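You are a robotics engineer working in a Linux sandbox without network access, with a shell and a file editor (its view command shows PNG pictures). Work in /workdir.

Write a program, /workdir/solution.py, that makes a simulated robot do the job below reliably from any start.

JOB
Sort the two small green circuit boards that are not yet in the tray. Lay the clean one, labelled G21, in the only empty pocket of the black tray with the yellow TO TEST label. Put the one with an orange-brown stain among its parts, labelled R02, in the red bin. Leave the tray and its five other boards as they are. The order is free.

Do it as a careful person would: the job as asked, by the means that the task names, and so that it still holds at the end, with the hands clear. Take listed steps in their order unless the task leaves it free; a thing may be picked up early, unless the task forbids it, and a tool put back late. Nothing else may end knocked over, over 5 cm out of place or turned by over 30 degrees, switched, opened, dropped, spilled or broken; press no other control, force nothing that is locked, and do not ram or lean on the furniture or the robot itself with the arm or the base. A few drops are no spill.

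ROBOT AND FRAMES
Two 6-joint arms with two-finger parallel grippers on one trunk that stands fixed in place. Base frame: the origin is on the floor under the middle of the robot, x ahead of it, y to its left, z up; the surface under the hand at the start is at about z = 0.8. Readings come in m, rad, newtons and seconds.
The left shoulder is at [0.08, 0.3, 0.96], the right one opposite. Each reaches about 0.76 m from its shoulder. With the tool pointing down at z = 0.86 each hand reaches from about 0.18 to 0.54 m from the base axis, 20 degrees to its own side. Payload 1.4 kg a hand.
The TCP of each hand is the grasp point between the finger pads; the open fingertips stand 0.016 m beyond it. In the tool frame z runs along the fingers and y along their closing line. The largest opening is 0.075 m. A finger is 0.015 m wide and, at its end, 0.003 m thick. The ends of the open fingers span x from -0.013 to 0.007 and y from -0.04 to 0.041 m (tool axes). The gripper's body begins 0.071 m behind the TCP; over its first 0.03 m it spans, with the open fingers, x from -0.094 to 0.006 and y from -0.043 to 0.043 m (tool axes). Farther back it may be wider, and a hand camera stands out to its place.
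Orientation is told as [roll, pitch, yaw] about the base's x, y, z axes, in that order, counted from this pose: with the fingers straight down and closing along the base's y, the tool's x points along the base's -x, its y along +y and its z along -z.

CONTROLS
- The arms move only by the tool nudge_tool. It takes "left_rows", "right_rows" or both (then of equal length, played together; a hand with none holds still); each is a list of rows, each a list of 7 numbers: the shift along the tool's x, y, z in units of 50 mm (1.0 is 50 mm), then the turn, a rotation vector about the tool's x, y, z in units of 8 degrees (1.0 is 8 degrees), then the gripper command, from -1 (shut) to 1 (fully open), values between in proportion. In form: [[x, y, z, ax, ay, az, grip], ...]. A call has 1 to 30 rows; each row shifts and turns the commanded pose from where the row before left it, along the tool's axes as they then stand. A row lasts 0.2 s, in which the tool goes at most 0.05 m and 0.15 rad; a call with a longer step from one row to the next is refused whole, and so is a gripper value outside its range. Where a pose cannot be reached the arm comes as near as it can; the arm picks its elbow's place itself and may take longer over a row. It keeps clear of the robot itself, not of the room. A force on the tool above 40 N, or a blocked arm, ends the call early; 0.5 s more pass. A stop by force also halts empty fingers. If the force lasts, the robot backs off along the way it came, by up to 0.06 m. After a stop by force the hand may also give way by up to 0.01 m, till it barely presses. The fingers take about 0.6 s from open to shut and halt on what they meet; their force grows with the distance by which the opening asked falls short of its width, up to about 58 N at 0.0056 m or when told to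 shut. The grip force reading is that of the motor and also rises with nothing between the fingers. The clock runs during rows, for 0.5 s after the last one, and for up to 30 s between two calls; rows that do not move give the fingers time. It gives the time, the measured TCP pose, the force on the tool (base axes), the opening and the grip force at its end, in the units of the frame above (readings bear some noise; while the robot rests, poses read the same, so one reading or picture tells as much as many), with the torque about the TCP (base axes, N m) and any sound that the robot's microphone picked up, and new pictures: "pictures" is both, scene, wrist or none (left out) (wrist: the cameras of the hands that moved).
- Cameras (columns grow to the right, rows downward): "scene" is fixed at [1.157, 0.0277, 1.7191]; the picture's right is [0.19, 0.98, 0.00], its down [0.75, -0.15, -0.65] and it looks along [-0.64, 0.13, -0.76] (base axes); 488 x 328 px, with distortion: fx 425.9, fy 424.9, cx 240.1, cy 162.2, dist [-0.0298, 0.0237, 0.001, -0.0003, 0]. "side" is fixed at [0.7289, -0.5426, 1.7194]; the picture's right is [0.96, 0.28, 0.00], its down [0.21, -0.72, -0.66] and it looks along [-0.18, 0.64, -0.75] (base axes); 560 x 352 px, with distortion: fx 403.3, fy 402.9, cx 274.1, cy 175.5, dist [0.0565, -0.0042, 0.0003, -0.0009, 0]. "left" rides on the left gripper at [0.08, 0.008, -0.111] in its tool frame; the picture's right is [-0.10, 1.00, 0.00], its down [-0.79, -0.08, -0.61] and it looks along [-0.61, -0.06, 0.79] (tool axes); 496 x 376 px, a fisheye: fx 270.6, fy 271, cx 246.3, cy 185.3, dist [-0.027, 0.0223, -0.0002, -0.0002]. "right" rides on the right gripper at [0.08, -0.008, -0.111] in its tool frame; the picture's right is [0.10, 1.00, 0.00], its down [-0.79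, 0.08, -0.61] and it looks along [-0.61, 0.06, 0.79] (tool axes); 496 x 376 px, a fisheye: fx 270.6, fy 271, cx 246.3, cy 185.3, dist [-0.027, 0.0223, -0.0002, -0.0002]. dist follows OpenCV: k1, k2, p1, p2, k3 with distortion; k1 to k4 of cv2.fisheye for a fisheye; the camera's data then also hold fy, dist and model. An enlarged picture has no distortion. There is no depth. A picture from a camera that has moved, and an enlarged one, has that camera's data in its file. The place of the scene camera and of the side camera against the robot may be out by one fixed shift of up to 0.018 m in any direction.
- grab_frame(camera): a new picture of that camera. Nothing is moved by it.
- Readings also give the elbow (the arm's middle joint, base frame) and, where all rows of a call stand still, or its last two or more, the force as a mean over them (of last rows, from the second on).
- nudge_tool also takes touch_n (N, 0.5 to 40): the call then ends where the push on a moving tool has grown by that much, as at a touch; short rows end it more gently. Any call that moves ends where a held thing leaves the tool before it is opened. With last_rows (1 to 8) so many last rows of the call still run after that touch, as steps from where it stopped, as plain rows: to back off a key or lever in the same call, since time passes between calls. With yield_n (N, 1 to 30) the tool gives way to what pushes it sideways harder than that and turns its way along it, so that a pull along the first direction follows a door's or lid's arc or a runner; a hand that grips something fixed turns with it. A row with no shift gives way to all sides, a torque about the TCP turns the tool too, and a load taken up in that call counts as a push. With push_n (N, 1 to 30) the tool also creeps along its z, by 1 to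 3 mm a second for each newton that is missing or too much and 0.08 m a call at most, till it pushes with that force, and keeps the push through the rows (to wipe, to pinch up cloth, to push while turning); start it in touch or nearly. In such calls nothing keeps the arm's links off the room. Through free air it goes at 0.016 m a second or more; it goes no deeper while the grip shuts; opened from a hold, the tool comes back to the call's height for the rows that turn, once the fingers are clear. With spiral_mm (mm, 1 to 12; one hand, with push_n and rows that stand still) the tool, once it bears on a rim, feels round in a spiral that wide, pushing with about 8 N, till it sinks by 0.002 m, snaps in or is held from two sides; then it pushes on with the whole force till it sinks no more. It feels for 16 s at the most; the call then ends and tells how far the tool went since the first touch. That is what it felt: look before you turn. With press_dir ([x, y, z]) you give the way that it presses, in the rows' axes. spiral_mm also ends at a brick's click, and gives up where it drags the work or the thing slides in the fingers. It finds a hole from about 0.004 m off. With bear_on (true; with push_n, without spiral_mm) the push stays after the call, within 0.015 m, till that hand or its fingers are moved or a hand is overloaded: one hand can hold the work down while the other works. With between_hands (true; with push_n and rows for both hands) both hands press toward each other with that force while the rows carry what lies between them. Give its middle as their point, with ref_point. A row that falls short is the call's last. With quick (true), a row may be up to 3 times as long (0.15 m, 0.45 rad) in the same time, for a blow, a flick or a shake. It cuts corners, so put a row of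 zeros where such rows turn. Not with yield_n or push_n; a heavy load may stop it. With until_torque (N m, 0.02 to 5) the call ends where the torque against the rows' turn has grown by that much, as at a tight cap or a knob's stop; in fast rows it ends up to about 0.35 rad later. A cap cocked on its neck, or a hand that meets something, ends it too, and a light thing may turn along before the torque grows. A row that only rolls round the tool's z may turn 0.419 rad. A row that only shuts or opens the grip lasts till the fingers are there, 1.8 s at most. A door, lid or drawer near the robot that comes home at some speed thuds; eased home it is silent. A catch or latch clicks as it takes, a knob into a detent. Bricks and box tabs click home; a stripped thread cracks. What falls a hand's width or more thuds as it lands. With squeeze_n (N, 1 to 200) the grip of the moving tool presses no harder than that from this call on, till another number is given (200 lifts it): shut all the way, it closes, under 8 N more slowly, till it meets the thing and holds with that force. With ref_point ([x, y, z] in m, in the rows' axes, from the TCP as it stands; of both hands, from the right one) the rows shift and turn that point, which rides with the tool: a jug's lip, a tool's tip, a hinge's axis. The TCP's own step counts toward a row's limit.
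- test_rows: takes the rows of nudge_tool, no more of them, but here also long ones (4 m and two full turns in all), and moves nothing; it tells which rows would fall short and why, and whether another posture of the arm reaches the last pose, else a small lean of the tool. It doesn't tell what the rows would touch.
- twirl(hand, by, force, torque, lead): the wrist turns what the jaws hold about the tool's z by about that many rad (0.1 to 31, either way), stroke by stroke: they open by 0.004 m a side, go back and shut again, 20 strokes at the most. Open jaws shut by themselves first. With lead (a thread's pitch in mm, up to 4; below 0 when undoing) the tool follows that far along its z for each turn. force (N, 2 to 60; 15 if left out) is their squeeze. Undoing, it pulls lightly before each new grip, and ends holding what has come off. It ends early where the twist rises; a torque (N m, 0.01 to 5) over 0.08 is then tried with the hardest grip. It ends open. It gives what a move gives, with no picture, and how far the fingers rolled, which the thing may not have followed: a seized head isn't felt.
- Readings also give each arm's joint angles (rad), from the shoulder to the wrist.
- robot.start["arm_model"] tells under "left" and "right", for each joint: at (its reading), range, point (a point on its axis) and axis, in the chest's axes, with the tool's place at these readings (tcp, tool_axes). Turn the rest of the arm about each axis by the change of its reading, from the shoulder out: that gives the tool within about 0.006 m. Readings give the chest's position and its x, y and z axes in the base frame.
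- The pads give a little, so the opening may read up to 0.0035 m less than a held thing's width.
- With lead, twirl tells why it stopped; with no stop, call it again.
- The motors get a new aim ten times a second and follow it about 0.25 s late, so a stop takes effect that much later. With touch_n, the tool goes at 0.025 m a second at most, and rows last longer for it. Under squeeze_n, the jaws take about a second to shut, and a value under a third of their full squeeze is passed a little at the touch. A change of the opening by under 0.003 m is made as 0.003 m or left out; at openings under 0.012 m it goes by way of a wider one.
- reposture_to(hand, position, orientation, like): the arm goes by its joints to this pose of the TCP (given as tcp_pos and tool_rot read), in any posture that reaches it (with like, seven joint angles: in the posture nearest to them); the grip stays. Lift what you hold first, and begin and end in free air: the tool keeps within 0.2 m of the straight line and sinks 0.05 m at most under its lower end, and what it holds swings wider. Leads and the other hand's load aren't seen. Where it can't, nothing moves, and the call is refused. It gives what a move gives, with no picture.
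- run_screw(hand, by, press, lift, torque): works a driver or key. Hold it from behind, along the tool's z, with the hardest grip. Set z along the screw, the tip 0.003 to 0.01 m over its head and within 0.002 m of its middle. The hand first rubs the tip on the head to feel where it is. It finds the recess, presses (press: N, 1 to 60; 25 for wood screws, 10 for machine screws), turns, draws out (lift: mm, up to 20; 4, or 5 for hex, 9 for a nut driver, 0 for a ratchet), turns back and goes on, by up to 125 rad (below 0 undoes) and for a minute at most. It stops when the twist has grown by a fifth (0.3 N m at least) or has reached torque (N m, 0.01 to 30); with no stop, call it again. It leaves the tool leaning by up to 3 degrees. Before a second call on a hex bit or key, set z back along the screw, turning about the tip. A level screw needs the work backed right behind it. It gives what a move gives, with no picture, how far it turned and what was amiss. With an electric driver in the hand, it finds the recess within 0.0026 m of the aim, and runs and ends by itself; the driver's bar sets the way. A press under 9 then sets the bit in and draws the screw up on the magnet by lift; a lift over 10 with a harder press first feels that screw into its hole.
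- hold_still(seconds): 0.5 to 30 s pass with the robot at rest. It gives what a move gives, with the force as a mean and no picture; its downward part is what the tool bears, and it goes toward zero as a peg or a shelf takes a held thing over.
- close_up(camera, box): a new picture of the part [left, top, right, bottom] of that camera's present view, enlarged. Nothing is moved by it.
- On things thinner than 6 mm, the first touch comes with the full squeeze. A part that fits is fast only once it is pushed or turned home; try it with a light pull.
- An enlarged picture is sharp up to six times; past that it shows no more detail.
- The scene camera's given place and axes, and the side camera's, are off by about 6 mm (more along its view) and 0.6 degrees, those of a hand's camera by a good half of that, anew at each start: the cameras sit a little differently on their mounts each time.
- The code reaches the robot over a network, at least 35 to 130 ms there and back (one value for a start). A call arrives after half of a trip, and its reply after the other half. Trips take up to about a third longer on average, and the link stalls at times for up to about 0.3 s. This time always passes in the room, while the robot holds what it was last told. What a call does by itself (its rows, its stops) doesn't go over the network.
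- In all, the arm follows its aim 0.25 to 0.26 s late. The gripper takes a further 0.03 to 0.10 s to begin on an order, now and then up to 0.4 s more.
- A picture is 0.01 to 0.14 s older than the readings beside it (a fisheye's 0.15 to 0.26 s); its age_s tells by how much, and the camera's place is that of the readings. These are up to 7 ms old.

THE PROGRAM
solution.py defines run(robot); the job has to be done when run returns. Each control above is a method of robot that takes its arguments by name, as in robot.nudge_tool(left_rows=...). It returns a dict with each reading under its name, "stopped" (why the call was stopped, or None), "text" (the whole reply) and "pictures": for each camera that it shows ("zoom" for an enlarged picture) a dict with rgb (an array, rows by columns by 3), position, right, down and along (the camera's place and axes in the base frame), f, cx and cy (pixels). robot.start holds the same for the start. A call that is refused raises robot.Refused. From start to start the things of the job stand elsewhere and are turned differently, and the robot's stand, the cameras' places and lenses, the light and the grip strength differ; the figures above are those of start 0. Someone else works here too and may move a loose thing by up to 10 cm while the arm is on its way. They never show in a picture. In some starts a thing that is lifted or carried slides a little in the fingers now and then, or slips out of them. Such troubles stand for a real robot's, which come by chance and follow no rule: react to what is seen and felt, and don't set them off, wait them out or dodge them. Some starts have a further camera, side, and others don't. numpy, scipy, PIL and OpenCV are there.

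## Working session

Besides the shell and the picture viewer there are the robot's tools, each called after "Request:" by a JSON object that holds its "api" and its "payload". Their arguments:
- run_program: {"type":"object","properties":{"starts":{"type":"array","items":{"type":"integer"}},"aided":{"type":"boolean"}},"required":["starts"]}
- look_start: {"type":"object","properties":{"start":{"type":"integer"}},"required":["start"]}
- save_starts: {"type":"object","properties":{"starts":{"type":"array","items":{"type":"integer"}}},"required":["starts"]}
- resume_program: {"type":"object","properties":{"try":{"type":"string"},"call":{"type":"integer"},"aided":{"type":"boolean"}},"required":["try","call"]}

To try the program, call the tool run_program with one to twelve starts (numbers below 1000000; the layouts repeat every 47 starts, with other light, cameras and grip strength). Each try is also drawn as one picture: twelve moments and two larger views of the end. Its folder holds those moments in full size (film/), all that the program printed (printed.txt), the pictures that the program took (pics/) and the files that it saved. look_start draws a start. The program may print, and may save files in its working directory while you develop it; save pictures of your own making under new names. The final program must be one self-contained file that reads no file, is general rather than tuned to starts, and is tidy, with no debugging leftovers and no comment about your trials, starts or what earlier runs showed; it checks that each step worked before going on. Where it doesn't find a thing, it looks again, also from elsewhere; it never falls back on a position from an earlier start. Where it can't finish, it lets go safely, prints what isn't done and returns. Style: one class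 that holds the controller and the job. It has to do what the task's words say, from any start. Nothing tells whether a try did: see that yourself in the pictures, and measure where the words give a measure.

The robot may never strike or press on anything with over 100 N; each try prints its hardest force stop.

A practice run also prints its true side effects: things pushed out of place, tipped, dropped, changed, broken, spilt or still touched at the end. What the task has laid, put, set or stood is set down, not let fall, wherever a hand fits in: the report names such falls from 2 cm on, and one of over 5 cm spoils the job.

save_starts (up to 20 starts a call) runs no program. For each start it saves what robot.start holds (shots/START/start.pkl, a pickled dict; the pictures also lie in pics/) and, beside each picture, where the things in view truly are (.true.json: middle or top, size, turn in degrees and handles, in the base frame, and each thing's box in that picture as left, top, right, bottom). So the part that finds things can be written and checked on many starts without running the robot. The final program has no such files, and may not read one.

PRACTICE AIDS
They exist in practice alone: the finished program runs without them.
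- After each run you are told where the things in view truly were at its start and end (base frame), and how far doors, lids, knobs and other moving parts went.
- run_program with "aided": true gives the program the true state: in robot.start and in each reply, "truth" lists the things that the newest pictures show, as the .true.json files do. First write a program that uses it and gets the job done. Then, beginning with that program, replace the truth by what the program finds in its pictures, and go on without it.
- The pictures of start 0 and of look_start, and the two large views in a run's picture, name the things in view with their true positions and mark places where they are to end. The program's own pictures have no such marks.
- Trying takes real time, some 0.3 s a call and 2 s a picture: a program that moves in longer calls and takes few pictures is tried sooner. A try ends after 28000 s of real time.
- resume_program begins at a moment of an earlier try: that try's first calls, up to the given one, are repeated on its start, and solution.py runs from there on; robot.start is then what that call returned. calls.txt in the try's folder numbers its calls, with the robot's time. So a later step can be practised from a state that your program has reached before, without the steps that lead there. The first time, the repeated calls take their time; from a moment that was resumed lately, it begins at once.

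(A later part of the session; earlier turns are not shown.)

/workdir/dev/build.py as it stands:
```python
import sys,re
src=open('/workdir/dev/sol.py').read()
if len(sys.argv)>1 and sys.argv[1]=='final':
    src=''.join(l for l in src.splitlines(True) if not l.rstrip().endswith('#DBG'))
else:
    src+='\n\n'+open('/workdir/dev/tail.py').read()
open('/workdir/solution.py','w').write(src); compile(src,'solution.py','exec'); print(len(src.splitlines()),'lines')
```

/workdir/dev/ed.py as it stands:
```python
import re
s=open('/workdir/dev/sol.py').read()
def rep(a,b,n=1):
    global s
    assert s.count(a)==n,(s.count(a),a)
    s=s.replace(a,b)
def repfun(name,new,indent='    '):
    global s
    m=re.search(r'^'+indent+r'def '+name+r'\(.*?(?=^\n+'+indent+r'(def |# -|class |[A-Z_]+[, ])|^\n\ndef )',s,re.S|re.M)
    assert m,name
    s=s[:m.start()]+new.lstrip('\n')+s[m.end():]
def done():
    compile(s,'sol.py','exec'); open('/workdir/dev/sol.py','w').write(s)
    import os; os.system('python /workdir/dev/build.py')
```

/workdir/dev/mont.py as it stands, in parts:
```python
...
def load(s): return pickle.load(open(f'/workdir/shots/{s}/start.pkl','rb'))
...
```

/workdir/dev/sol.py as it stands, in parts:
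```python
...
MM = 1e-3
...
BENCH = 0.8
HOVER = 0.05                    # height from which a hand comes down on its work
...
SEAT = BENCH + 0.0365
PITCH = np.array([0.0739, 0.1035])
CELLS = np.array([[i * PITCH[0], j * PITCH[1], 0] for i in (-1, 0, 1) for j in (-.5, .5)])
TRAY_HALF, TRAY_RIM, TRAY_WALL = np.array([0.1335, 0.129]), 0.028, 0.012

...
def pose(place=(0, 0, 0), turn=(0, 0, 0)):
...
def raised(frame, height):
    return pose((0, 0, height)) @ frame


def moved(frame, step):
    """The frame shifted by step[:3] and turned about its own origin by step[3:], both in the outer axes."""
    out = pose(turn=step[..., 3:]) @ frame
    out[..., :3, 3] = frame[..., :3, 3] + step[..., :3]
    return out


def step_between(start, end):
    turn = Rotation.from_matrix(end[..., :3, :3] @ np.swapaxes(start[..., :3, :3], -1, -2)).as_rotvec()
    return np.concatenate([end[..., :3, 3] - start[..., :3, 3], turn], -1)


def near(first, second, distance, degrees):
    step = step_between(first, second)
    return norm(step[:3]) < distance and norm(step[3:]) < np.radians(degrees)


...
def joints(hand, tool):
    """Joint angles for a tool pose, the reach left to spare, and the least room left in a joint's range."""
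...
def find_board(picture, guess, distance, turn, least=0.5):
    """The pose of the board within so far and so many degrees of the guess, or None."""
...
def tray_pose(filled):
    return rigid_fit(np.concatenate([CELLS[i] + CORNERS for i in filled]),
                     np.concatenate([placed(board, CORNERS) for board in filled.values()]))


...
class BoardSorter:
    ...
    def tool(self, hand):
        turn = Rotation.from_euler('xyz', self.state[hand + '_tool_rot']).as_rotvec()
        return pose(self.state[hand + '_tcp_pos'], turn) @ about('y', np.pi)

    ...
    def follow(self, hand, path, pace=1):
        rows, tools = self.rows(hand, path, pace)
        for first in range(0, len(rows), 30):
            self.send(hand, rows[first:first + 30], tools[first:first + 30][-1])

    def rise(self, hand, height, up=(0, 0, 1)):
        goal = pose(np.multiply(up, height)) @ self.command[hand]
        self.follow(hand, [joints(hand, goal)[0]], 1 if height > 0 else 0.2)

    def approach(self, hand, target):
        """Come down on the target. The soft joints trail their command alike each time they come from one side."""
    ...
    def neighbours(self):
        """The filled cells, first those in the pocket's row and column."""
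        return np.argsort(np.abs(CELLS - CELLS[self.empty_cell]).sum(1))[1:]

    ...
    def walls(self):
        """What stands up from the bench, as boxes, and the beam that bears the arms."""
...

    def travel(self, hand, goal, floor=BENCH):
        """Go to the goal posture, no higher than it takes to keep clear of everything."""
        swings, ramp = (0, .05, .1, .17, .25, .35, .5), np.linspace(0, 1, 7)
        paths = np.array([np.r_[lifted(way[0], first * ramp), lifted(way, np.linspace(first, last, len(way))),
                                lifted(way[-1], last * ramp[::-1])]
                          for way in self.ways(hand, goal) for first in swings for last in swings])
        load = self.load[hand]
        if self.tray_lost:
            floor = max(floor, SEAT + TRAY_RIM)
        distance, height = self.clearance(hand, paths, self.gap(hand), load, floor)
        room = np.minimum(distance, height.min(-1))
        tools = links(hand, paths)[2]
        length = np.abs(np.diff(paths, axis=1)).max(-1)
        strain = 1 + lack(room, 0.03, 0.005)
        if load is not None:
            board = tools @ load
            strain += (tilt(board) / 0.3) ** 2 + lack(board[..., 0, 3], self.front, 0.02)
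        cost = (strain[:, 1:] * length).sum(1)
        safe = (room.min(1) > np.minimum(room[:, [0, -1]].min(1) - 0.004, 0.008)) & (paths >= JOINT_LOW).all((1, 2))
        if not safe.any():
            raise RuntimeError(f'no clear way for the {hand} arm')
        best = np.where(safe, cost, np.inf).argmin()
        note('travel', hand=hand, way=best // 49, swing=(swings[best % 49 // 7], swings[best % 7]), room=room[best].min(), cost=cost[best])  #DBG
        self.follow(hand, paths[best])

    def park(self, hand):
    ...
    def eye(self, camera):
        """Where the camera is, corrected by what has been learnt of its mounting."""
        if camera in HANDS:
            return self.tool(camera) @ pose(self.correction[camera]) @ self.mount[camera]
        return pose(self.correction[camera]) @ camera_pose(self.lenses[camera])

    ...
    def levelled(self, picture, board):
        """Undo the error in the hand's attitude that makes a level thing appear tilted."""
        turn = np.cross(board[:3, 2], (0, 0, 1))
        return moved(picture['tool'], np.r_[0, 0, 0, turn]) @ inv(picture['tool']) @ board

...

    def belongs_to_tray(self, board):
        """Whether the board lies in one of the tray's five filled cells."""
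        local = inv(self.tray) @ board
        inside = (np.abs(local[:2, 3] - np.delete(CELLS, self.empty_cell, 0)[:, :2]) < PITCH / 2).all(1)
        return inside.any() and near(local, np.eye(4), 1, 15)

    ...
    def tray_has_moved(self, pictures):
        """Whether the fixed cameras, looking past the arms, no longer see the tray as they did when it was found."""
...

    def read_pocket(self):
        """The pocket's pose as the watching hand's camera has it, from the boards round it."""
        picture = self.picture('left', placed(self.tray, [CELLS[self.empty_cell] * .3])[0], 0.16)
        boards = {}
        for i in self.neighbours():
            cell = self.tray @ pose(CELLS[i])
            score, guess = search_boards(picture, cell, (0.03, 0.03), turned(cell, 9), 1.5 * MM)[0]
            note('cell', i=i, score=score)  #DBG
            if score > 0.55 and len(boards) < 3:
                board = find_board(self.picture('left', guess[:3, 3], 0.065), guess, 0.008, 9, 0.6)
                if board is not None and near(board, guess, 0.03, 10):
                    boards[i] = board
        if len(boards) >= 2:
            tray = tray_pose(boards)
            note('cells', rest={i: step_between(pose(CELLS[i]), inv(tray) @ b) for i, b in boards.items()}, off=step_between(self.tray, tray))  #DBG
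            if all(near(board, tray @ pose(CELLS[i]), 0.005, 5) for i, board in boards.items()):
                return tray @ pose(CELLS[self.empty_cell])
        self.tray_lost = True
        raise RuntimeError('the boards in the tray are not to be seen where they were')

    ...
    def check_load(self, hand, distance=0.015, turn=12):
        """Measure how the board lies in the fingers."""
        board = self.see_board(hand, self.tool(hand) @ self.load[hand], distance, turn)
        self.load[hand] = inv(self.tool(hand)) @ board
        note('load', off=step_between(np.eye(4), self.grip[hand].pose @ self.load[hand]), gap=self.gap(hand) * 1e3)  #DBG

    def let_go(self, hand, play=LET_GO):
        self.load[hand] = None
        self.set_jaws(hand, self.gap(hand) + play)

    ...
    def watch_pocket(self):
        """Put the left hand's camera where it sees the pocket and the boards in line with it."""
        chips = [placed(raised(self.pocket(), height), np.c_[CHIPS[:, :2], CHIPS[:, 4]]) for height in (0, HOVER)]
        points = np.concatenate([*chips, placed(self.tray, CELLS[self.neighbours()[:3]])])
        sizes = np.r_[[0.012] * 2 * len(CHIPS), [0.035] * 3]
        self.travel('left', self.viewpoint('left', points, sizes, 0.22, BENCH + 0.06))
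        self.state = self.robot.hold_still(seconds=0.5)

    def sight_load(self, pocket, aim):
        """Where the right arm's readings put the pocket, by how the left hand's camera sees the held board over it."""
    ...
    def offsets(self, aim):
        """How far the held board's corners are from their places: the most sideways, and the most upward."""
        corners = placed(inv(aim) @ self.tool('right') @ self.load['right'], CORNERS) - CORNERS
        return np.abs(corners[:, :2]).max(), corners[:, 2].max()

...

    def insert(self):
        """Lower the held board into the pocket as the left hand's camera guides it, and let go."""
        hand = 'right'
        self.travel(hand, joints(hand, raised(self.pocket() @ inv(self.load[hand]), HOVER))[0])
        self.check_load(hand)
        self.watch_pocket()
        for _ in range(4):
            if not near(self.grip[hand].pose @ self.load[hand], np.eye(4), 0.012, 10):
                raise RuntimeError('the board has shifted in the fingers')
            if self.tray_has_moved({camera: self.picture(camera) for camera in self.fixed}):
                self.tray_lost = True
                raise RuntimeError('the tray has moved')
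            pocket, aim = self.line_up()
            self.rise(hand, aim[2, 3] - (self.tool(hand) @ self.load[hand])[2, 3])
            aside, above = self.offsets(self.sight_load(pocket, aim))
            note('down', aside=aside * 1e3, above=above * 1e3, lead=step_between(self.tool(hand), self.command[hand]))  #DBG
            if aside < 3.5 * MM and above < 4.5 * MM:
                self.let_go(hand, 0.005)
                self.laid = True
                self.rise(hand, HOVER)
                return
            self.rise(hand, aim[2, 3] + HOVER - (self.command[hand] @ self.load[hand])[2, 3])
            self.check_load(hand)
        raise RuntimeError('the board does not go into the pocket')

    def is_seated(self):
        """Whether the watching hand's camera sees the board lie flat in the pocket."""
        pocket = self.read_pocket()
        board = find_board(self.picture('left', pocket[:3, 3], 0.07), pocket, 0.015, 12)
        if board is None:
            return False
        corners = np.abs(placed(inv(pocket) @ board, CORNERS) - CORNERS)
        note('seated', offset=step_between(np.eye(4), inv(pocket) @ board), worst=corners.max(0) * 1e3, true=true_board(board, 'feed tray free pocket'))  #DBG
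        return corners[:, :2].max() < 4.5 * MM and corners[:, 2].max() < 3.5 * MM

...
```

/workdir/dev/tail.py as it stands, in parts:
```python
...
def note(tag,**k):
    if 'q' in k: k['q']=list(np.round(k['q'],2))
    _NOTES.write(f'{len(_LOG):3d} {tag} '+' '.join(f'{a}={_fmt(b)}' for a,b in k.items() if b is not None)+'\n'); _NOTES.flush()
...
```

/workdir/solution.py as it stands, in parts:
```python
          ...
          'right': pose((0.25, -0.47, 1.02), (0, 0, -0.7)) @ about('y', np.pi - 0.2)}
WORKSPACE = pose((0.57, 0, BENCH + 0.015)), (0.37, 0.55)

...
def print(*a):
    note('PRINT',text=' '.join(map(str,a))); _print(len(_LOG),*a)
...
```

```bash
cd /workdir/dev; cat > e6.py <<'EOF'
from ed import *
rep('''    def travel(self, hand, goal, floor=BENCH):
        """Go to the goal posture, no higher than it takes to keep clear of everything."""
''','''    def route(self, hand, goal, floor):
        """A joint path to the goal posture, no higher than it takes to keep clear of everything; or None."""
''')
rep('''        if not safe.any():
            raise RuntimeError(f'no clear way for the {hand} arm')
''','')
rep('''        self.follow(hand, paths[best])
''','''        return paths[best] if safe.any() else None

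    def travel(self, hand, goal, floor=BENCH):
        for _ in range(4):
            path = self.route(hand, goal, floor)
            if path is not None:
                return self.follow(hand, path)
            self.rise(hand, 0.04)
        raise RuntimeError(f'no clear way for the {hand} arm')
''')
repfun('belongs_to_tray','''
    def cell_of(self, board):
        """The index of the tray's cell that the board lies in, or None."""
        local = inv(self.tray) @ board
        inside = np.flatnonzero((np.abs(local[:2, 3] - CELLS[:, :2]) < PITCH / 2).all(1))
        return inside[0] if len(inside) and near(local, np.eye(4), 1, 15) else None

    def belongs_to_tray(self, board):
        return self.cell_of(board) not in (None, self.empty_cell)
''')
repfun('read_pocket','''
    def spot_pocket(self):
        """Roughly where the watching hand's camera has the pocket, from any one of the boards in the tray."""
        picture = self.picture('left', self.tray[:3, 3], 0.17)
        for i in self.neighbours():
            board = find_board(picture, self.tray @ pose(CELLS[i]), 0.035, 9, 0.65)
            if board is not None:
                upright = self.levelled(picture, board)
                if self.belongs_to_tray(upright) and abs(upright[2, 3] - SEAT) < 0.025:
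                    return board @ pose(CELLS[self.empty_cell] - CELLS[self.cell_of(upright)])
        self.lose_tray()

    def read_pocket(self, guess):
        """The pocket's pose as the watching hand's camera has it, from the boards round it."""
        tray, boards = guess @ pose(-CELLS[self.empty_cell]), {}
        for i in self.neighbours():
            cell = tray @ pose(CELLS[i])
            board = find_board(self.picture('left', cell[:3, 3], 0.065), cell, 0.01, 5, 0.6)
            note('cell', i=i, off=None if board is None else step_between(cell, board))  #DBG
            if board is not None and near(board, cell, 0.015, 7):
                boards[i] = board
            if len(boards) == 3:
                break
        if len(boards) < 2:
            self.lose_tray()
        tray = tray_pose(boards)
        note('cells', rest={i: step_between(pose(CELLS[i]), inv(tray) @ b) for i, b in boards.items()}, off=step_between(self.tray, tray))  #DBG
        return tray @ pose(CELLS[self.empty_cell])

    def lose_tray(self):
        self.tray_lost = True
        raise RuntimeError('the tray with its boards is not where it was')
''')
repfun('line_up','''
    def line_up(self, pocket):
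        """Bring the held board just over the pocket; gives the pocket as watched, and as the right arm reads it."""
        hand, aim = 'right', self.sight_load(pocket @ LEEWAY, self.pocket())
        for step, height in enumerate([0.025] + [0.012] * 6):
            self.approach(hand, aim @ pose((0, 0, height)) @ inv(self.load[hand]))
            pocket, before = self.read_pocket(pocket), pocket
            aim = moved(aim, step_between(aim, self.sight_load(pocket @ LEEWAY, aim)) * (0.6 if step else 1))
            note('lined', offsets=np.array(self.offsets(aim)) * 1e3, aim=aim, pocket=step_between(before, pocket))  #DBG
            if step and self.offsets(aim)[0] < (1 + 0.2 * step) * MM:
                break
        return pocket, aim

    def lower_in(self, pocket, aim):
        """Lower the held board; tells whether it has gone in between the pocket's walls."""
        hand = 'right'
        for _ in range(2):
            self.rise(hand, aim[2, 3] - (self.tool(hand) @ self.load[hand])[2, 3] - MM)
            aim = self.sight_load(pocket, aim)
            aside, above = self.offsets(aim)
            note('down', aside=aside * 1e3, above=above * 1e3, lead=step_between(self.tool(hand), self.command[hand]))  #DBG
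            if not 2.5 * MM < above < 5.5 * MM:
                break
        return aside < 3.5 * MM and above < 4.5 * MM
''')
repfun('insert','''
    def insert(self):
        """Lay the held board in the pocket as the left hand's camera guides it."""
        hand = 'right'
        self.travel(hand, joints(hand, raised(self.pocket() @ inv(self.load[hand]), HOVER))[0])
        self.check_load(hand)
        self.watch_pocket()
        if self.tray_has_moved({camera: self.picture(camera) for camera in self.fixed}):
            self.lose_tray()
        pocket = self.spot_pocket()
        for _ in range(4):
            if not near(self.grip[hand].pose @ self.load[hand], np.eye(4), 0.012, 10):
                raise RuntimeError('the board has shifted in the fingers')
            pocket, aim = self.line_up(pocket)
            if self.lower_in(pocket, aim):
                self.let_go(hand, 0.0045)
                self.laid = True
                self.rise(hand, HOVER)
                return
            self.rise(hand, aim[2, 3] + HOVER - (self.command[hand] @ self.load[hand])[2, 3])
            self.check_load(hand)
        raise RuntimeError('the board does not go into the pocket')
''')
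rep('''        pocket = self.read_pocket()
        board = find_board''','''        pocket = self.read_pocket(self.spot_pocket())
        board = find_board''')
rep('''TRAY_HALF, TRAY_RIM''','''LEEWAY = pose((MM, -0.6 * MM, 0))   # room in the pocket for the sinking arm's drift and for the outer finger
TRAY_HALF, TRAY_RIM''')
done()
EOF
python e6.py
```

```text
1459 lines
```

Request:
{"api": "run_program", "payload": {"starts": [13,4,5,6,7,8,10,11], "aided": true}}

```text
start 13: the program crashed; ended at 0 s after 0 calls; force stops 0; side effects: none; picture: runs/013_start13/film.png
truly, at the start (base frame, m): circuit board middle [0.646, 0.005, 0.808], turned -143.0 degrees; feed tray free pocket top [0.617, -0.148, 0.832], turned 180.0 degrees; circuit board middle [0.427, 0.324, 0.805], turned 157.0 degrees; reject bin middle [0.649, 0.321, 0.862], turned 88.0 degrees; circuit board middle [0.618, -0.252, 0.837], turned 180.0 degrees; circuit board middle [0.691, -0.251, 0.837], turned -180.0 degrees; small board tray middle [0.691, -0.2, 0.832], turned 180.0 degrees; rework mat middle [0.601, 0.05, 0.801], turned -180.0 degrees; circuit board middle [0.691, -0.148, 0.837], turned 180.0 degrees; circuit board middle [0.764, -0.251, 0.837], turned -180.0 degrees; circuit board middle [0.765, -0.149, 0.837], turned 180.0 degrees; nest brush middle [0.77, 0.48, 0.824], turned -168.0 degrees; near tester start button middle [0.652, -0.632, 0.931], slid to -0.0 (shut 0.0, open 0.004)
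truly, at the end (base frame, m): circuit board middle [0.646, 0.005, 0.808], turned -143.0 degrees; feed tray free pocket top [0.617, -0.148, 0.832], turned 180.0 degrees; circuit board middle [0.427, 0.324, 0.805], turned 157.0 degrees; reject bin middle [0.649, 0.321, 0.862], turned 88.0 degrees; circuit board middle [0.618, -0.252, 0.837], turned 180.0 degrees; circuit board middle [0.691, -0.251, 0.837], turned -180.0 degrees; small board tray middle [0.691, -0.2, 0.832], turned 180.0 degrees; rework mat middle [0.601, 0.05, 0.801], turned -180.0 degrees; circuit board middle [0.691, -0.148, 0.837], turned 180.0 degrees; circuit board middle [0.764, -0.251, 0.837], turned -180.0 degrees; circuit board middle [0.765, -0.149, 0.837], turned 180.0 degrees; nest brush middle [0.77, 0.48, 0.824], turned -168.0 degrees; near tester start button middle [0.652, -0.632, 0.931], slid to -0.0 (shut 0.0, open 0.004)
truly, parts that move: near tester start button slides from 0 (shut) to 4 (open) mm: -0 at the start, -0 to -0 on the way, -0 at the end
Traceback (most recent call last):
  File "solution.py", line 47, in <module>
    LEEWAY = pose((MM, -0.6 * MM, 0))   # room in the pocket for the sinking arm's drift and for the outer finger
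             ^^^^
NameError: name 'pose' is not defined

start 4: the program crashed; ended at 0 s after 0 calls; force stops 0; side effects: none; picture: runs/013_start4/film.png
truly, at the start (base frame, m): circuit board middle [0.563, 0.051, 0.808], turned 17.0 degrees; feed tray free pocket top [0.496, -0.19, 0.832], turned 180.0 degrees; circuit board middle [0.384, 0.184, 0.805], turned 114.0 degrees; reject bin middle [0.571, 0.258, 0.862], turned 27.0 degrees; circuit board middle [0.497, -0.294, 0.837], turned 180.0 degrees; circuit board middle [0.57, -0.293, 0.837], turned -180.0 degrees; small board tray middle [0.57, -0.242, 0.832], turned 180.0 degrees; circuit board middle [0.57, -0.19, 0.837], turned 180.0 degrees; circuit board middle [0.643, -0.293, 0.837], turned -180.0 degrees; circuit board middle [0.644, -0.191, 0.837], turned 180.0 degrees; rework mat middle [0.48, 0.008, 0.801], turned 180.0 degrees; nest brush middle [0.72, 0.48, 0.824], turned -168.0 degrees; near tester start button middle [0.602, -0.632, 0.931], slid to -0.0 (shut 0.0, open 0.004); near tester power switch middle [0.666, -0.623, 0.936], turned to 90.0 degrees (shut 0.0, open 90.0); near tester reset button middle [0.602, -0.678, 0.931], slid to -0.0 (shut 0.0, open 0.004)
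truly, at the end (base frame, m): circuit board middle [0.563, 0.051, 0.808], turned 17.0 degrees; feed tray free pocket top [0.496, -0.19, 0.832], turned 180.0 degrees; circuit board middle [0.384, 0.184, 0.805], turned 114.0 degrees; reject bin middle [0.571, 0.258, 0.862], turned 27.0 degrees; circuit board middle [0.497, -0.294, 0.837], turned 180.0 degrees; circuit board middle [0.57, -0.293, 0.837], turned -180.0 degrees; small board tray middle [0.57, -0.242, 0.832], turned 180.0 degrees; circuit board middle [0.57, -0.19, 0.837], turned 180.0 degrees; circuit board middle [0.643, -0.293, 0.837], turned -180.0 degrees; circuit board middle [0.644, -0.191, 0.837], turned 180.0 degrees; rework mat middle [0.48, 0.008, 0.801], turned 180.0 degrees; nest brush middle [0.72, 0.48, 0.824], turned -168.0 degrees; near tester start button middle [0.602, -0.632, 0.931], slid to -0.0 (shut 0.0, open 0.004); near tester power switch middle [0.666, -0.623, 0.936], turned to 90.0 degrees (shut 0.0, open 90.0); near tester reset button middle [0.602, -0.678, 0.931], slid to -0.0 (shut 0.0, open 0.004)
truly, parts that move: near tester start button slides from 0 (shut) to 4 (open) mm: -0 at the start, -0 to -0 on the way, -0 at the end; near tester power switch turns from 0 (shut) to 90 (open) degrees: 90 at the start, 90 to 90 on the way, 90 at the end; near tester reset button slides from 0 (shut) to 4 (open) mm: -0 at the start, -0 to -0 on the way, -0 at the end
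Traceback (most recent call last):
  File "solution.py", line 47, in <module>
    LEEWAY = pose((MM, -0.6 * MM, 0))   # room in the pocket for the sinking arm's drift and for the outer finger
             ^^^^
NameError: name 'pose' is not defined

start 5: the program crashed; ended at 0 s after 0 calls; force stops 0; side effects: none; picture: runs/013_start5/film.png
truly, at the start (base frame, m): circuit board middle [0.58, 0.001, 0.808], turned 177.0 degrees; feed tray free pocket top [0.576, -0.198, 0.832], turned 180.0 degrees; circuit board middle [0.378, 0.228, 0.805], turned 20.0 degrees; reject bin middle [0.807, 0.11, 0.862], turned 6.0 degrees; circuit board middle [0.577, -0.302, 0.837], turned 180.0 degrees; circuit board middle [0.65, -0.301, 0.837], turned -180.0 degrees; small board tray middle [0.65, -0.25, 0.832], turned 180.0 degrees; circuit board middle [0.65, -0.198, 0.837], turned 180.0 degrees; circuit board middle [0.723, -0.301, 0.837], turned -180.0 degrees; circuit board middle [0.724, -0.199, 0.837], turned 180.0 degrees; nest brush middle [0.72, 0.43, 0.824], turned -168.0 degrees; rework mat middle [0.56, 0.0, 0.801], turned -180.0 degrees; near tester start button middle [0.602, -0.682, 0.931], slid to -0.0 (shut 0.0, open 0.004)
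truly, at the end (base frame, m): circuit board middle [0.58, 0.001, 0.808], turned 177.0 degrees; feed tray free pocket top [0.576, -0.198, 0.832], turned 180.0 degrees; circuit board middle [0.378, 0.228, 0.805], turned 20.0 degrees; reject bin middle [0.807, 0.11, 0.862], turned 6.0 degrees; circuit board middle [0.577, -0.302, 0.837], turned 180.0 degrees; circuit board middle [0.65, -0.301, 0.837], turned -180.0 degrees; small board tray middle [0.65, -0.25, 0.832], turned 180.0 degrees; circuit board middle [0.65, -0.198, 0.837], turned 180.0 degrees; circuit board middle [0.723, -0.301, 0.837], turned -180.0 degrees; circuit board middle [0.724, -0.199, 0.837], turned 180.0 degrees; nest brush middle [0.72, 0.43, 0.824], turned -168.0 degrees; rework mat middle [0.56, 0.0, 0.801], turned -180.0 degrees; near tester start button middle [0.602, -0.682, 0.931], slid to -0.0 (shut 0.0, open 0.004)
truly, parts that move: near tester start button slides from 0 (shut) to 4 (open) mm: -0 at the start, -0 to -0 on the way, -0 at the end
Traceback (most recent call last):
  File "solution.py", line 47, in <module>
    LEEWAY = pose((MM, -0.6 * MM, 0))   # room in the pocket for the sinking arm's drift and for the outer finger
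             ^^^^
NameError: name 'pose' is not defined

start 6: the program crashed; ended at 0 s after 0 calls; force stops 0; side effects: none; picture: runs/013_start6/film.png
truly, at the start (base frame, m): circuit board middle [0.416, 0.056, 0.808], turned 76.0 degrees; feed tray free pocket top [0.496, -0.145, 0.832], turned 180.0 degrees; circuit board middle [0.379, 0.201, 0.805], turned 62.0 degrees; reject bin middle [0.569, 0.285, 0.862], turned -91.0 degrees; circuit board middle [0.497, -0.249, 0.837], turned 180.0 degrees; circuit board middle [0.57, -0.248, 0.837], turned -180.0 degrees; small board tray middle [0.57, -0.197, 0.832], turned 180.0 degrees; circuit board middle [0.57, -0.145, 0.837], turned 180.0 degrees; circuit board middle [0.643, -0.248, 0.837], turned -180.0 degrees; circuit board middle [0.644, -0.146, 0.837], turned 180.0 degrees; rework mat middle [0.48, 0.053, 0.801], turned -180.0 degrees; near tester start button middle [0.602, -0.682, 0.931], slid to -0.0 (shut 0.0, open 0.004); nest brush middle [0.72, 0.43, 0.824], turned -168.0 degrees
truly, at the end (base frame, m): circuit board middle [0.416, 0.056, 0.808], turned 76.0 degrees; feed tray free pocket top [0.496, -0.145, 0.832], turned 180.0 degrees; circuit board middle [0.379, 0.201, 0.805], turned 62.0 degrees; reject bin middle [0.569, 0.285, 0.862], turned -91.0 degrees; circuit board middle [0.497, -0.249, 0.837], turned 180.0 degrees; circuit board middle [0.57, -0.248, 0.837], turned -180.0 degrees; small board tray middle [0.57, -0.197, 0.832], turned 180.0 degrees; circuit board middle [0.57, -0.145, 0.837], turned 180.0 degrees; circuit board middle [0.643, -0.248, 0.837], turned -180.0 degrees; circuit board middle [0.644, -0.146, 0.837], turned 180.0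 degrees; rework mat middle [0.48, 0.053, 0.801], turned -180.0 degrees; near tester start button middle [0.602, -0.682, 0.931], slid to -0.0 (shut 0.0, open 0.004); nest brush middle [0.72, 0.43, 0.824], turned -168.0 degrees
truly, parts that move: near tester start button slides from 0 (shut) to 4 (open) mm: -0 at the start, -0 to -0 on the way, -0 at the end
Traceback (most recent call last):
  File "solution.py", line 47, in <module>
    LEEWAY = pose((MM, -0.6 * MM, 0))   # room in the pocket for the sinking arm's drift and for the outer finger
             ^^^^
NameError: name 'pose' is not defined

start 7: the program crashed; ended at 0 s after 0 calls; force stops 0; side effects: none; picture: runs/013_start7/film.png
truly, at the start (base frame, m): circuit board middle [0.452, -0.135, 0.808], turned -136.0 degrees; feed tray free pocket top [0.496, -0.32, 0.832], turned 180.0 degrees; circuit board middle [0.366, 0.123, 0.805], turned 69.0 degrees; reject bin middle [0.609, 0.163, 0.862], turned 46.0 degrees; circuit board middle [0.497, -0.424, 0.837], turned 180.0 degrees; circuit board middle [0.57, -0.32, 0.837], turned 180.0 degrees; small board tray middle [0.57, -0.372, 0.832], turned 180.0 degrees; rework mat middle [0.48, -0.122, 0.801], turned -180.0 degrees; circuit board middle [0.57, -0.423, 0.837], turned -180.0 degrees; circuit board middle [0.644, -0.321, 0.837], turned 180.0 degrees; circuit board middle [0.643, -0.423, 0.837], turned -180.0 degrees; nest brush middle [0.72, 0.38, 0.824], turned -168.0 degrees
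truly, at the end (base frame, m): circuit board middle [0.452, -0.135, 0.808], turned -136.0 degrees; feed tray free pocket top [0.496, -0.32, 0.832], turned 180.0 degrees; circuit board middle [0.366, 0.123, 0.805], turned 69.0 degrees; reject bin middle [0.609, 0.163, 0.862], turned 46.0 degrees; circuit board middle [0.497, -0.424, 0.837], turned 180.0 degrees; circuit board middle [0.57, -0.32, 0.837], turned 180.0 degrees; small board tray middle [0.57, -0.372, 0.832], turned 180.0 degrees; rework mat middle [0.48, -0.122, 0.801], turned -180.0 degrees; circuit board middle [0.57, -0.423, 0.837], turned -180.0 degrees; circuit board middle [0.644, -0.321, 0.837], turned 180.0 degrees; circuit board middle [0.643, -0.423, 0.837], turned -180.0 degrees; nest brush middle [0.72, 0.38, 0.824], turned -168.0 degrees
Traceback (most recent call last):
  File "solution.py", line 47, in <module>
    LEEWAY = pose((MM, -0.6 * MM, 0))   # room in the pocket for the sinking arm's drift and for the outer finger
             ^^^^
NameError: name 'pose' is not defined

start 8: the program crashed; ended at 0 s after 0 calls; force stops 0; side effects: none; picture: runs/013_start8/film.png
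truly, at the start (base frame, m): circuit board middle [0.518, 0.021, 0.808], turned 21.0 degrees; feed tray free pocket top [0.496, -0.166, 0.832], turned 180.0 degrees; circuit board middle [0.407, 0.302, 0.805], turned -4.0 degrees; reject bin middle [0.563, 0.335, 0.862], turned -10.0 degrees; circuit board middle [0.497, -0.27, 0.837], turned 180.0 degrees; circuit board middle [0.57, -0.269, 0.837], turned -180.0 degrees; small board tray middle [0.57, -0.218, 0.832], turned 180.0 degrees; circuit board middle [0.57, -0.166, 0.837], turned 180.0 degrees; circuit board middle [0.643, -0.269, 0.837], turned -180.0 degrees; circuit board middle [0.644, -0.167, 0.837], turned 180.0 degrees; rework mat middle [0.48, 0.032, 0.801], turned -180.0 degrees; nest brush middle [0.72, 0.43, 0.824], turned -168.0 degrees; near tester start button middle [0.602, -0.682, 0.931], slid to -0.0 (shut 0.0, open 0.004)
truly, at the end (base frame, m): circuit board middle [0.518, 0.021, 0.808], turned 21.0 degrees; feed tray free pocket top [0.496, -0.166, 0.832], turned 180.0 degrees; circuit board middle [0.407, 0.302, 0.805], turned -4.0 degrees; reject bin middle [0.563, 0.335, 0.862], turned -10.0 degrees; circuit board middle [0.497, -0.27, 0.837], turned 180.0 degrees; circuit board middle [0.57, -0.269, 0.837], turned -180.0 degrees; small board tray middle [0.57, -0.218, 0.832], turned 180.0 degrees; circuit board middle [0.57, -0.166, 0.837], turned 180.0 degrees; circuit board middle [0.643, -0.269, 0.837], turned -180.0 degrees; circuit board middle [0.644, -0.167, 0.837], turned 180.0 degrees; rework mat middle [0.48, 0.032, 0.801], turned -180.0 degrees; nest brush middle [0.72, 0.43, 0.824], turned -168.0 degrees; near tester start button middle [0.602, -0.682, 0.931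], slid to -0.0 (shut 0.0, open 0.004)
truly, parts that move: near tester start button slides from 0 (shut) to 4 (open) mm: -0 at the start, -0 to -0 on the way, -0 at the end
Traceback (most recent call last):
  File "solution.py", line 47, in <module>
    LEEWAY = pose((MM, -0.6 * MM, 0))   # room in the pocket for the sinking arm's drift and for the outer finger
             ^^^^
NameError: name 'pose' is not defined

start 10: the program crashed; ended at 0 s after 0 calls; force stops 0; side effects: none; picture: runs/013_start10/film.png
truly, at the start (base frame, m): circuit board middle [0.345, -0.035, 0.808], turned -65.0 degrees; feed tray free pocket top [0.439, -0.298, 0.832], turned 180.0 degrees; circuit board middle [0.295, 0.167, 0.805], turned 104.0 degrees; reject bin middle [0.704, 0.069, 0.862], turned -125.0 degrees; circuit board middle [0.44, -0.402, 0.837], turned 180.0 degrees; circuit board middle [0.513, -0.298, 0.837], turned 180.0 degrees; small board tray middle [0.513, -0.35, 0.832], turned 180.0 degrees; circuit board middle [0.513, -0.401, 0.837], turned -180.0 degrees; circuit board middle [0.587, -0.299, 0.837], turned 180.0 degrees; rework mat middle [0.423, -0.1, 0.801], turned -180.0 degrees; circuit board middle [0.586, -0.401, 0.837], turned -180.0 degrees; nest brush middle [0.62, 0.33, 0.824], turned -168.0 degrees; sponge middle [0.78, 0.33, 0.816]
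truly, at the end (base frame, m): circuit board middle [0.345, -0.035, 0.808], turned -65.0 degrees; feed tray free pocket top [0.439, -0.298, 0.832], turned 180.0 degrees; circuit board middle [0.295, 0.167, 0.805], turned 104.0 degrees; reject bin middle [0.704, 0.069, 0.862], turned -125.0 degrees; circuit board middle [0.44, -0.402, 0.837], turned 180.0 degrees; circuit board middle [0.513, -0.298, 0.837], turned 180.0 degrees; small board tray middle [0.513, -0.35, 0.832], turned 180.0 degrees; circuit board middle [0.513, -0.401, 0.837], turned -180.0 degrees; circuit board middle [0.587, -0.299, 0.837], turned 180.0 degrees; rework mat middle [0.423, -0.1, 0.801], turned -180.0 degrees; circuit board middle [0.586, -0.401, 0.837], turned -180.0 degrees; nest brush middle [0.62, 0.33, 0.824], turned -168.0 degrees; sponge middle [0.78, 0.33, 0.816]
Traceback (most recent call last):
  File "solution.py", line 47, in <module>
    LEEWAY = pose((MM, -0.6 * MM, 0))   # room in the pocket for the sinking arm's drift and for the outer finger
             ^^^^
NameError: name 'pose' is not defined

start 11: the program crashed; ended at 0 s after 0 calls; force stops 0; side effects: none; picture: runs/013_start11/film.png
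truly, at the start (base frame, m): circuit board middle [0.53, 0.044, 0.808], turned 2.0 degrees; feed tray free pocket top [0.565, -0.198, 0.832], turned 180.0 degrees; circuit board middle [0.358, 0.104, 0.805], turned 137.0 degrees; reject bin middle [0.779, 0.216, 0.862], turned 6.0 degrees; circuit board middle [0.566, -0.302, 0.837], turned 180.0 degrees; circuit board middle [0.639, -0.301, 0.837], turned -180.0 degrees; small board tray middle [0.639, -0.25, 0.832], turned 180.0 degrees; nest brush middle [0.62, 0.43, 0.824], turned -168.0 degrees; circuit board middle [0.639, -0.198, 0.837], turned 180.0 degrees; circuit board middle [0.712, -0.301, 0.837], turned -180.0 degrees; circuit board middle [0.713, -0.199, 0.837], turned 180.0 degrees; rework mat middle [0.549, 0.0, 0.801], turned -180.0 degrees; near tester start button middle [0.502, -0.682, 0.931], slid to -0.0 (shut 0.0, open 0.004); sponge middle [0.78, 0.43, 0.816]; near tester power switch middle [0.566, -0.673, 0.936], turned to 90.0 degrees (shut 0.0, open 90.0); near tester reset button middle [0.502, -0.728, 0.931], slid to -0.0 (shut 0.0, open 0.004)
truly, at the end (base frame, m): circuit board middle [0.53, 0.044, 0.808], turned 2.0 degrees; feed tray free pocket top [0.565, -0.198, 0.832], turned 180.0 degrees; circuit board middle [0.358, 0.104, 0.805], turned 137.0 degrees; reject bin middle [0.779, 0.216, 0.862], turned 6.0 degrees; circuit board middle [0.566, -0.302, 0.837], turned 180.0 degrees; circuit board middle [0.639, -0.301, 0.837], turned -180.0 degrees; small board tray middle [0.639, -0.25, 0.832], turned 180.0 degrees; nest brush middle [0.62, 0.43, 0.824], turned -168.0 degrees; circuit board middle [0.639, -0.198, 0.837], turned 180.0 degrees; circuit board middle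 [0.712, -0.301, 0.837], turned -180.0 degrees; circuit board middle [0.713, -0.199, 0.837], turned 180.0 degrees; rework mat middle [0.549, 0.0, 0.801], turned -180.0 degrees; near tester start button middle [0.502, -0.682, 0.931], slid to -0.0 (shut 0.0, open 0.004); sponge middle [0.78, 0.43, 0.816]; near tester power switch middle [0.566, -0.673, 0.936], turned to 90.0 degrees (shut 0.0, open 90.0); near tester reset button middle [0.502, -0.728, 0.931], slid to -0.0 (shut 0.0, open 0.004)
truly, parts that move: near tester start button slides from 0 (shut) to 4 (open) mm: -0 at the start, -0 to -0 on the way, -0 at the end; near tester power switch turns from 0 (shut) to 90 (open) degrees: 90 at the start, 90 to 90 on the way, 90 at the end; near tester reset button slides from 0 (shut) to 4 (open) mm: -0 at the start, -0 to -0 on the way, -0 at the end
Traceback (most recent call last):
  File "solution.py", line 47, in <module>
    LEEWAY = pose((MM, -0.6 * MM, 0))   # room in the pocket for the sinking arm's drift and for the outer finger
             ^^^^
NameError: name 'pose' is not defined
```

```bash
cd /workdir/dev; cat > e7.py <<'EOF'
from ed import *
L='''LEEWAY = pose((MM, -0.6 * MM, 0))   # room in the pocket for the sinking arm's drift and for the outer finger
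'''
rep(L,'')
rep('''WORKSPACE = pose''',L+'''WORKSPACE = pose''')
done()
EOF
cat >> build.py <<'EOF'
import os,ast,builtins
os.chdir('/tmp'); G={}; exec(compile(src,'solution.py','exec'),G)
tree=ast.parse(src); bound=set(G)|set(dir(builtins))
for f in [n for n in tree.body if isinstance(n,ast.FunctionDef)]+[m for n in tree.body if isinstance(n,ast.ClassDef) for m in n.body if isinstance(m,ast.FunctionDef)]:
    loc={n.id for n in ast.walk(f) if isinstance(n,ast.Name) and isinstance(n.ctx,ast.Store)}|{n.arg for n in ast.walk(f) if isinstance(n,ast.arg)}|{n.name for n in ast.walk(f) if isinstance(n,(ast.FunctionDef,ast.ExceptHandler))}
    for n in ast.walk(f):
        if isinstance(n,ast.Name) and n.id not in loc|bound: print('UNDEFINED',n.id,'in',f.name)
attrs={n.attr for n in ast.walk(tree) if isinstance(n,ast.Attribute) and isinstance(n.ctx,ast.Store)}|set(dir(G['BoardSorter']))
for n in ast.walk(tree):
    if isinstance(n,ast.Attribute) and isinstance(n.value,ast.Name) and n.value.id=='self' and n.attr not in attrs: print('NO ATTR',n.attr)
used={n.id for n in ast.walk(tree) if isinstance(n,ast.Name) and isinstance(n.ctx,ast.Load)}|{n.attr for n in ast.walk(tree) if isinstance(n,ast.Attribute) and isinstance(n.ctx,ast.Load)}
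print('unused:',[k for k in list(G)+[k for k in attrs] if k not in used and not k.startswith('_') and k!='run'])
EOF
python e7.py
```

```text
1459 lines
unused: []
```

Request:
{"api": "run_program", "payload": {"starts": [13], "aided": true}}

```text
start 13: the program ran to its end; ended at 244 s after 170 calls; force stops 0; side effects: none; picture: runs/014_start13/film.png
truly, at the start (base frame, m): circuit board middle [0.646, 0.005, 0.808], turned -143.0 degrees; feed tray free pocket top [0.617, -0.148, 0.832], turned 180.0 degrees; circuit board middle [0.427, 0.324, 0.805], turned 157.0 degrees; reject bin middle [0.649, 0.321, 0.862], turned 88.0 degrees; circuit board middle [0.618, -0.252, 0.837], turned 180.0 degrees; circuit board middle [0.691, -0.251, 0.837], turned -180.0 degrees; small board tray middle [0.691, -0.2, 0.832], turned 180.0 degrees; rework mat middle [0.601, 0.05, 0.801], turned -180.0 degrees; circuit board middle [0.691, -0.148, 0.837], turned 180.0 degrees; circuit board middle [0.764, -0.251, 0.837], turned -180.0 degrees; circuit board middle [0.765, -0.149, 0.837], turned 180.0 degrees; nest brush middle [0.77, 0.48, 0.824], turned -168.0 degrees; near tester start button middle [0.652, -0.632, 0.931], slid to -0.0 (shut 0.0, open 0.004)
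truly, at the end (base frame, m): circuit board middle [0.618, -0.149, 0.837], turned 180.0 degrees; feed tray free pocket top [0.617, -0.15, 0.832], turned -180.0 degrees; circuit board middle [0.58, 0.322, 0.809], turned -178.0 degrees; reject bin middle [0.649, 0.321, 0.863], turned 88.0 degrees; near tester start button middle [0.652, -0.632, 0.931], slid to -0.0 (shut 0.0, open 0.004)
truly, parts that move: near tester start button slides from 0 (shut) to 4 (open) mm: -0 at the start, -0 to -0 on the way, -0 at the end; near tester power switch turns from 0 (shut) to 90 (open) degrees: 90 at the start, 90 to 90 on the way, 90 at the end; near tester probe nest slides from 0 (shut) to 4 (open) mm: -0 at the start, -0 to -0 on the way, -0 at the end; near tester reset button slides from 0 (shut) to 4 (open) mm: -0 at the start, -0 to -0 on the way, -0 at the end
29 Trouble: the board is not where it was.
calls 171 pictures 90 real 284 s cpu 46
```

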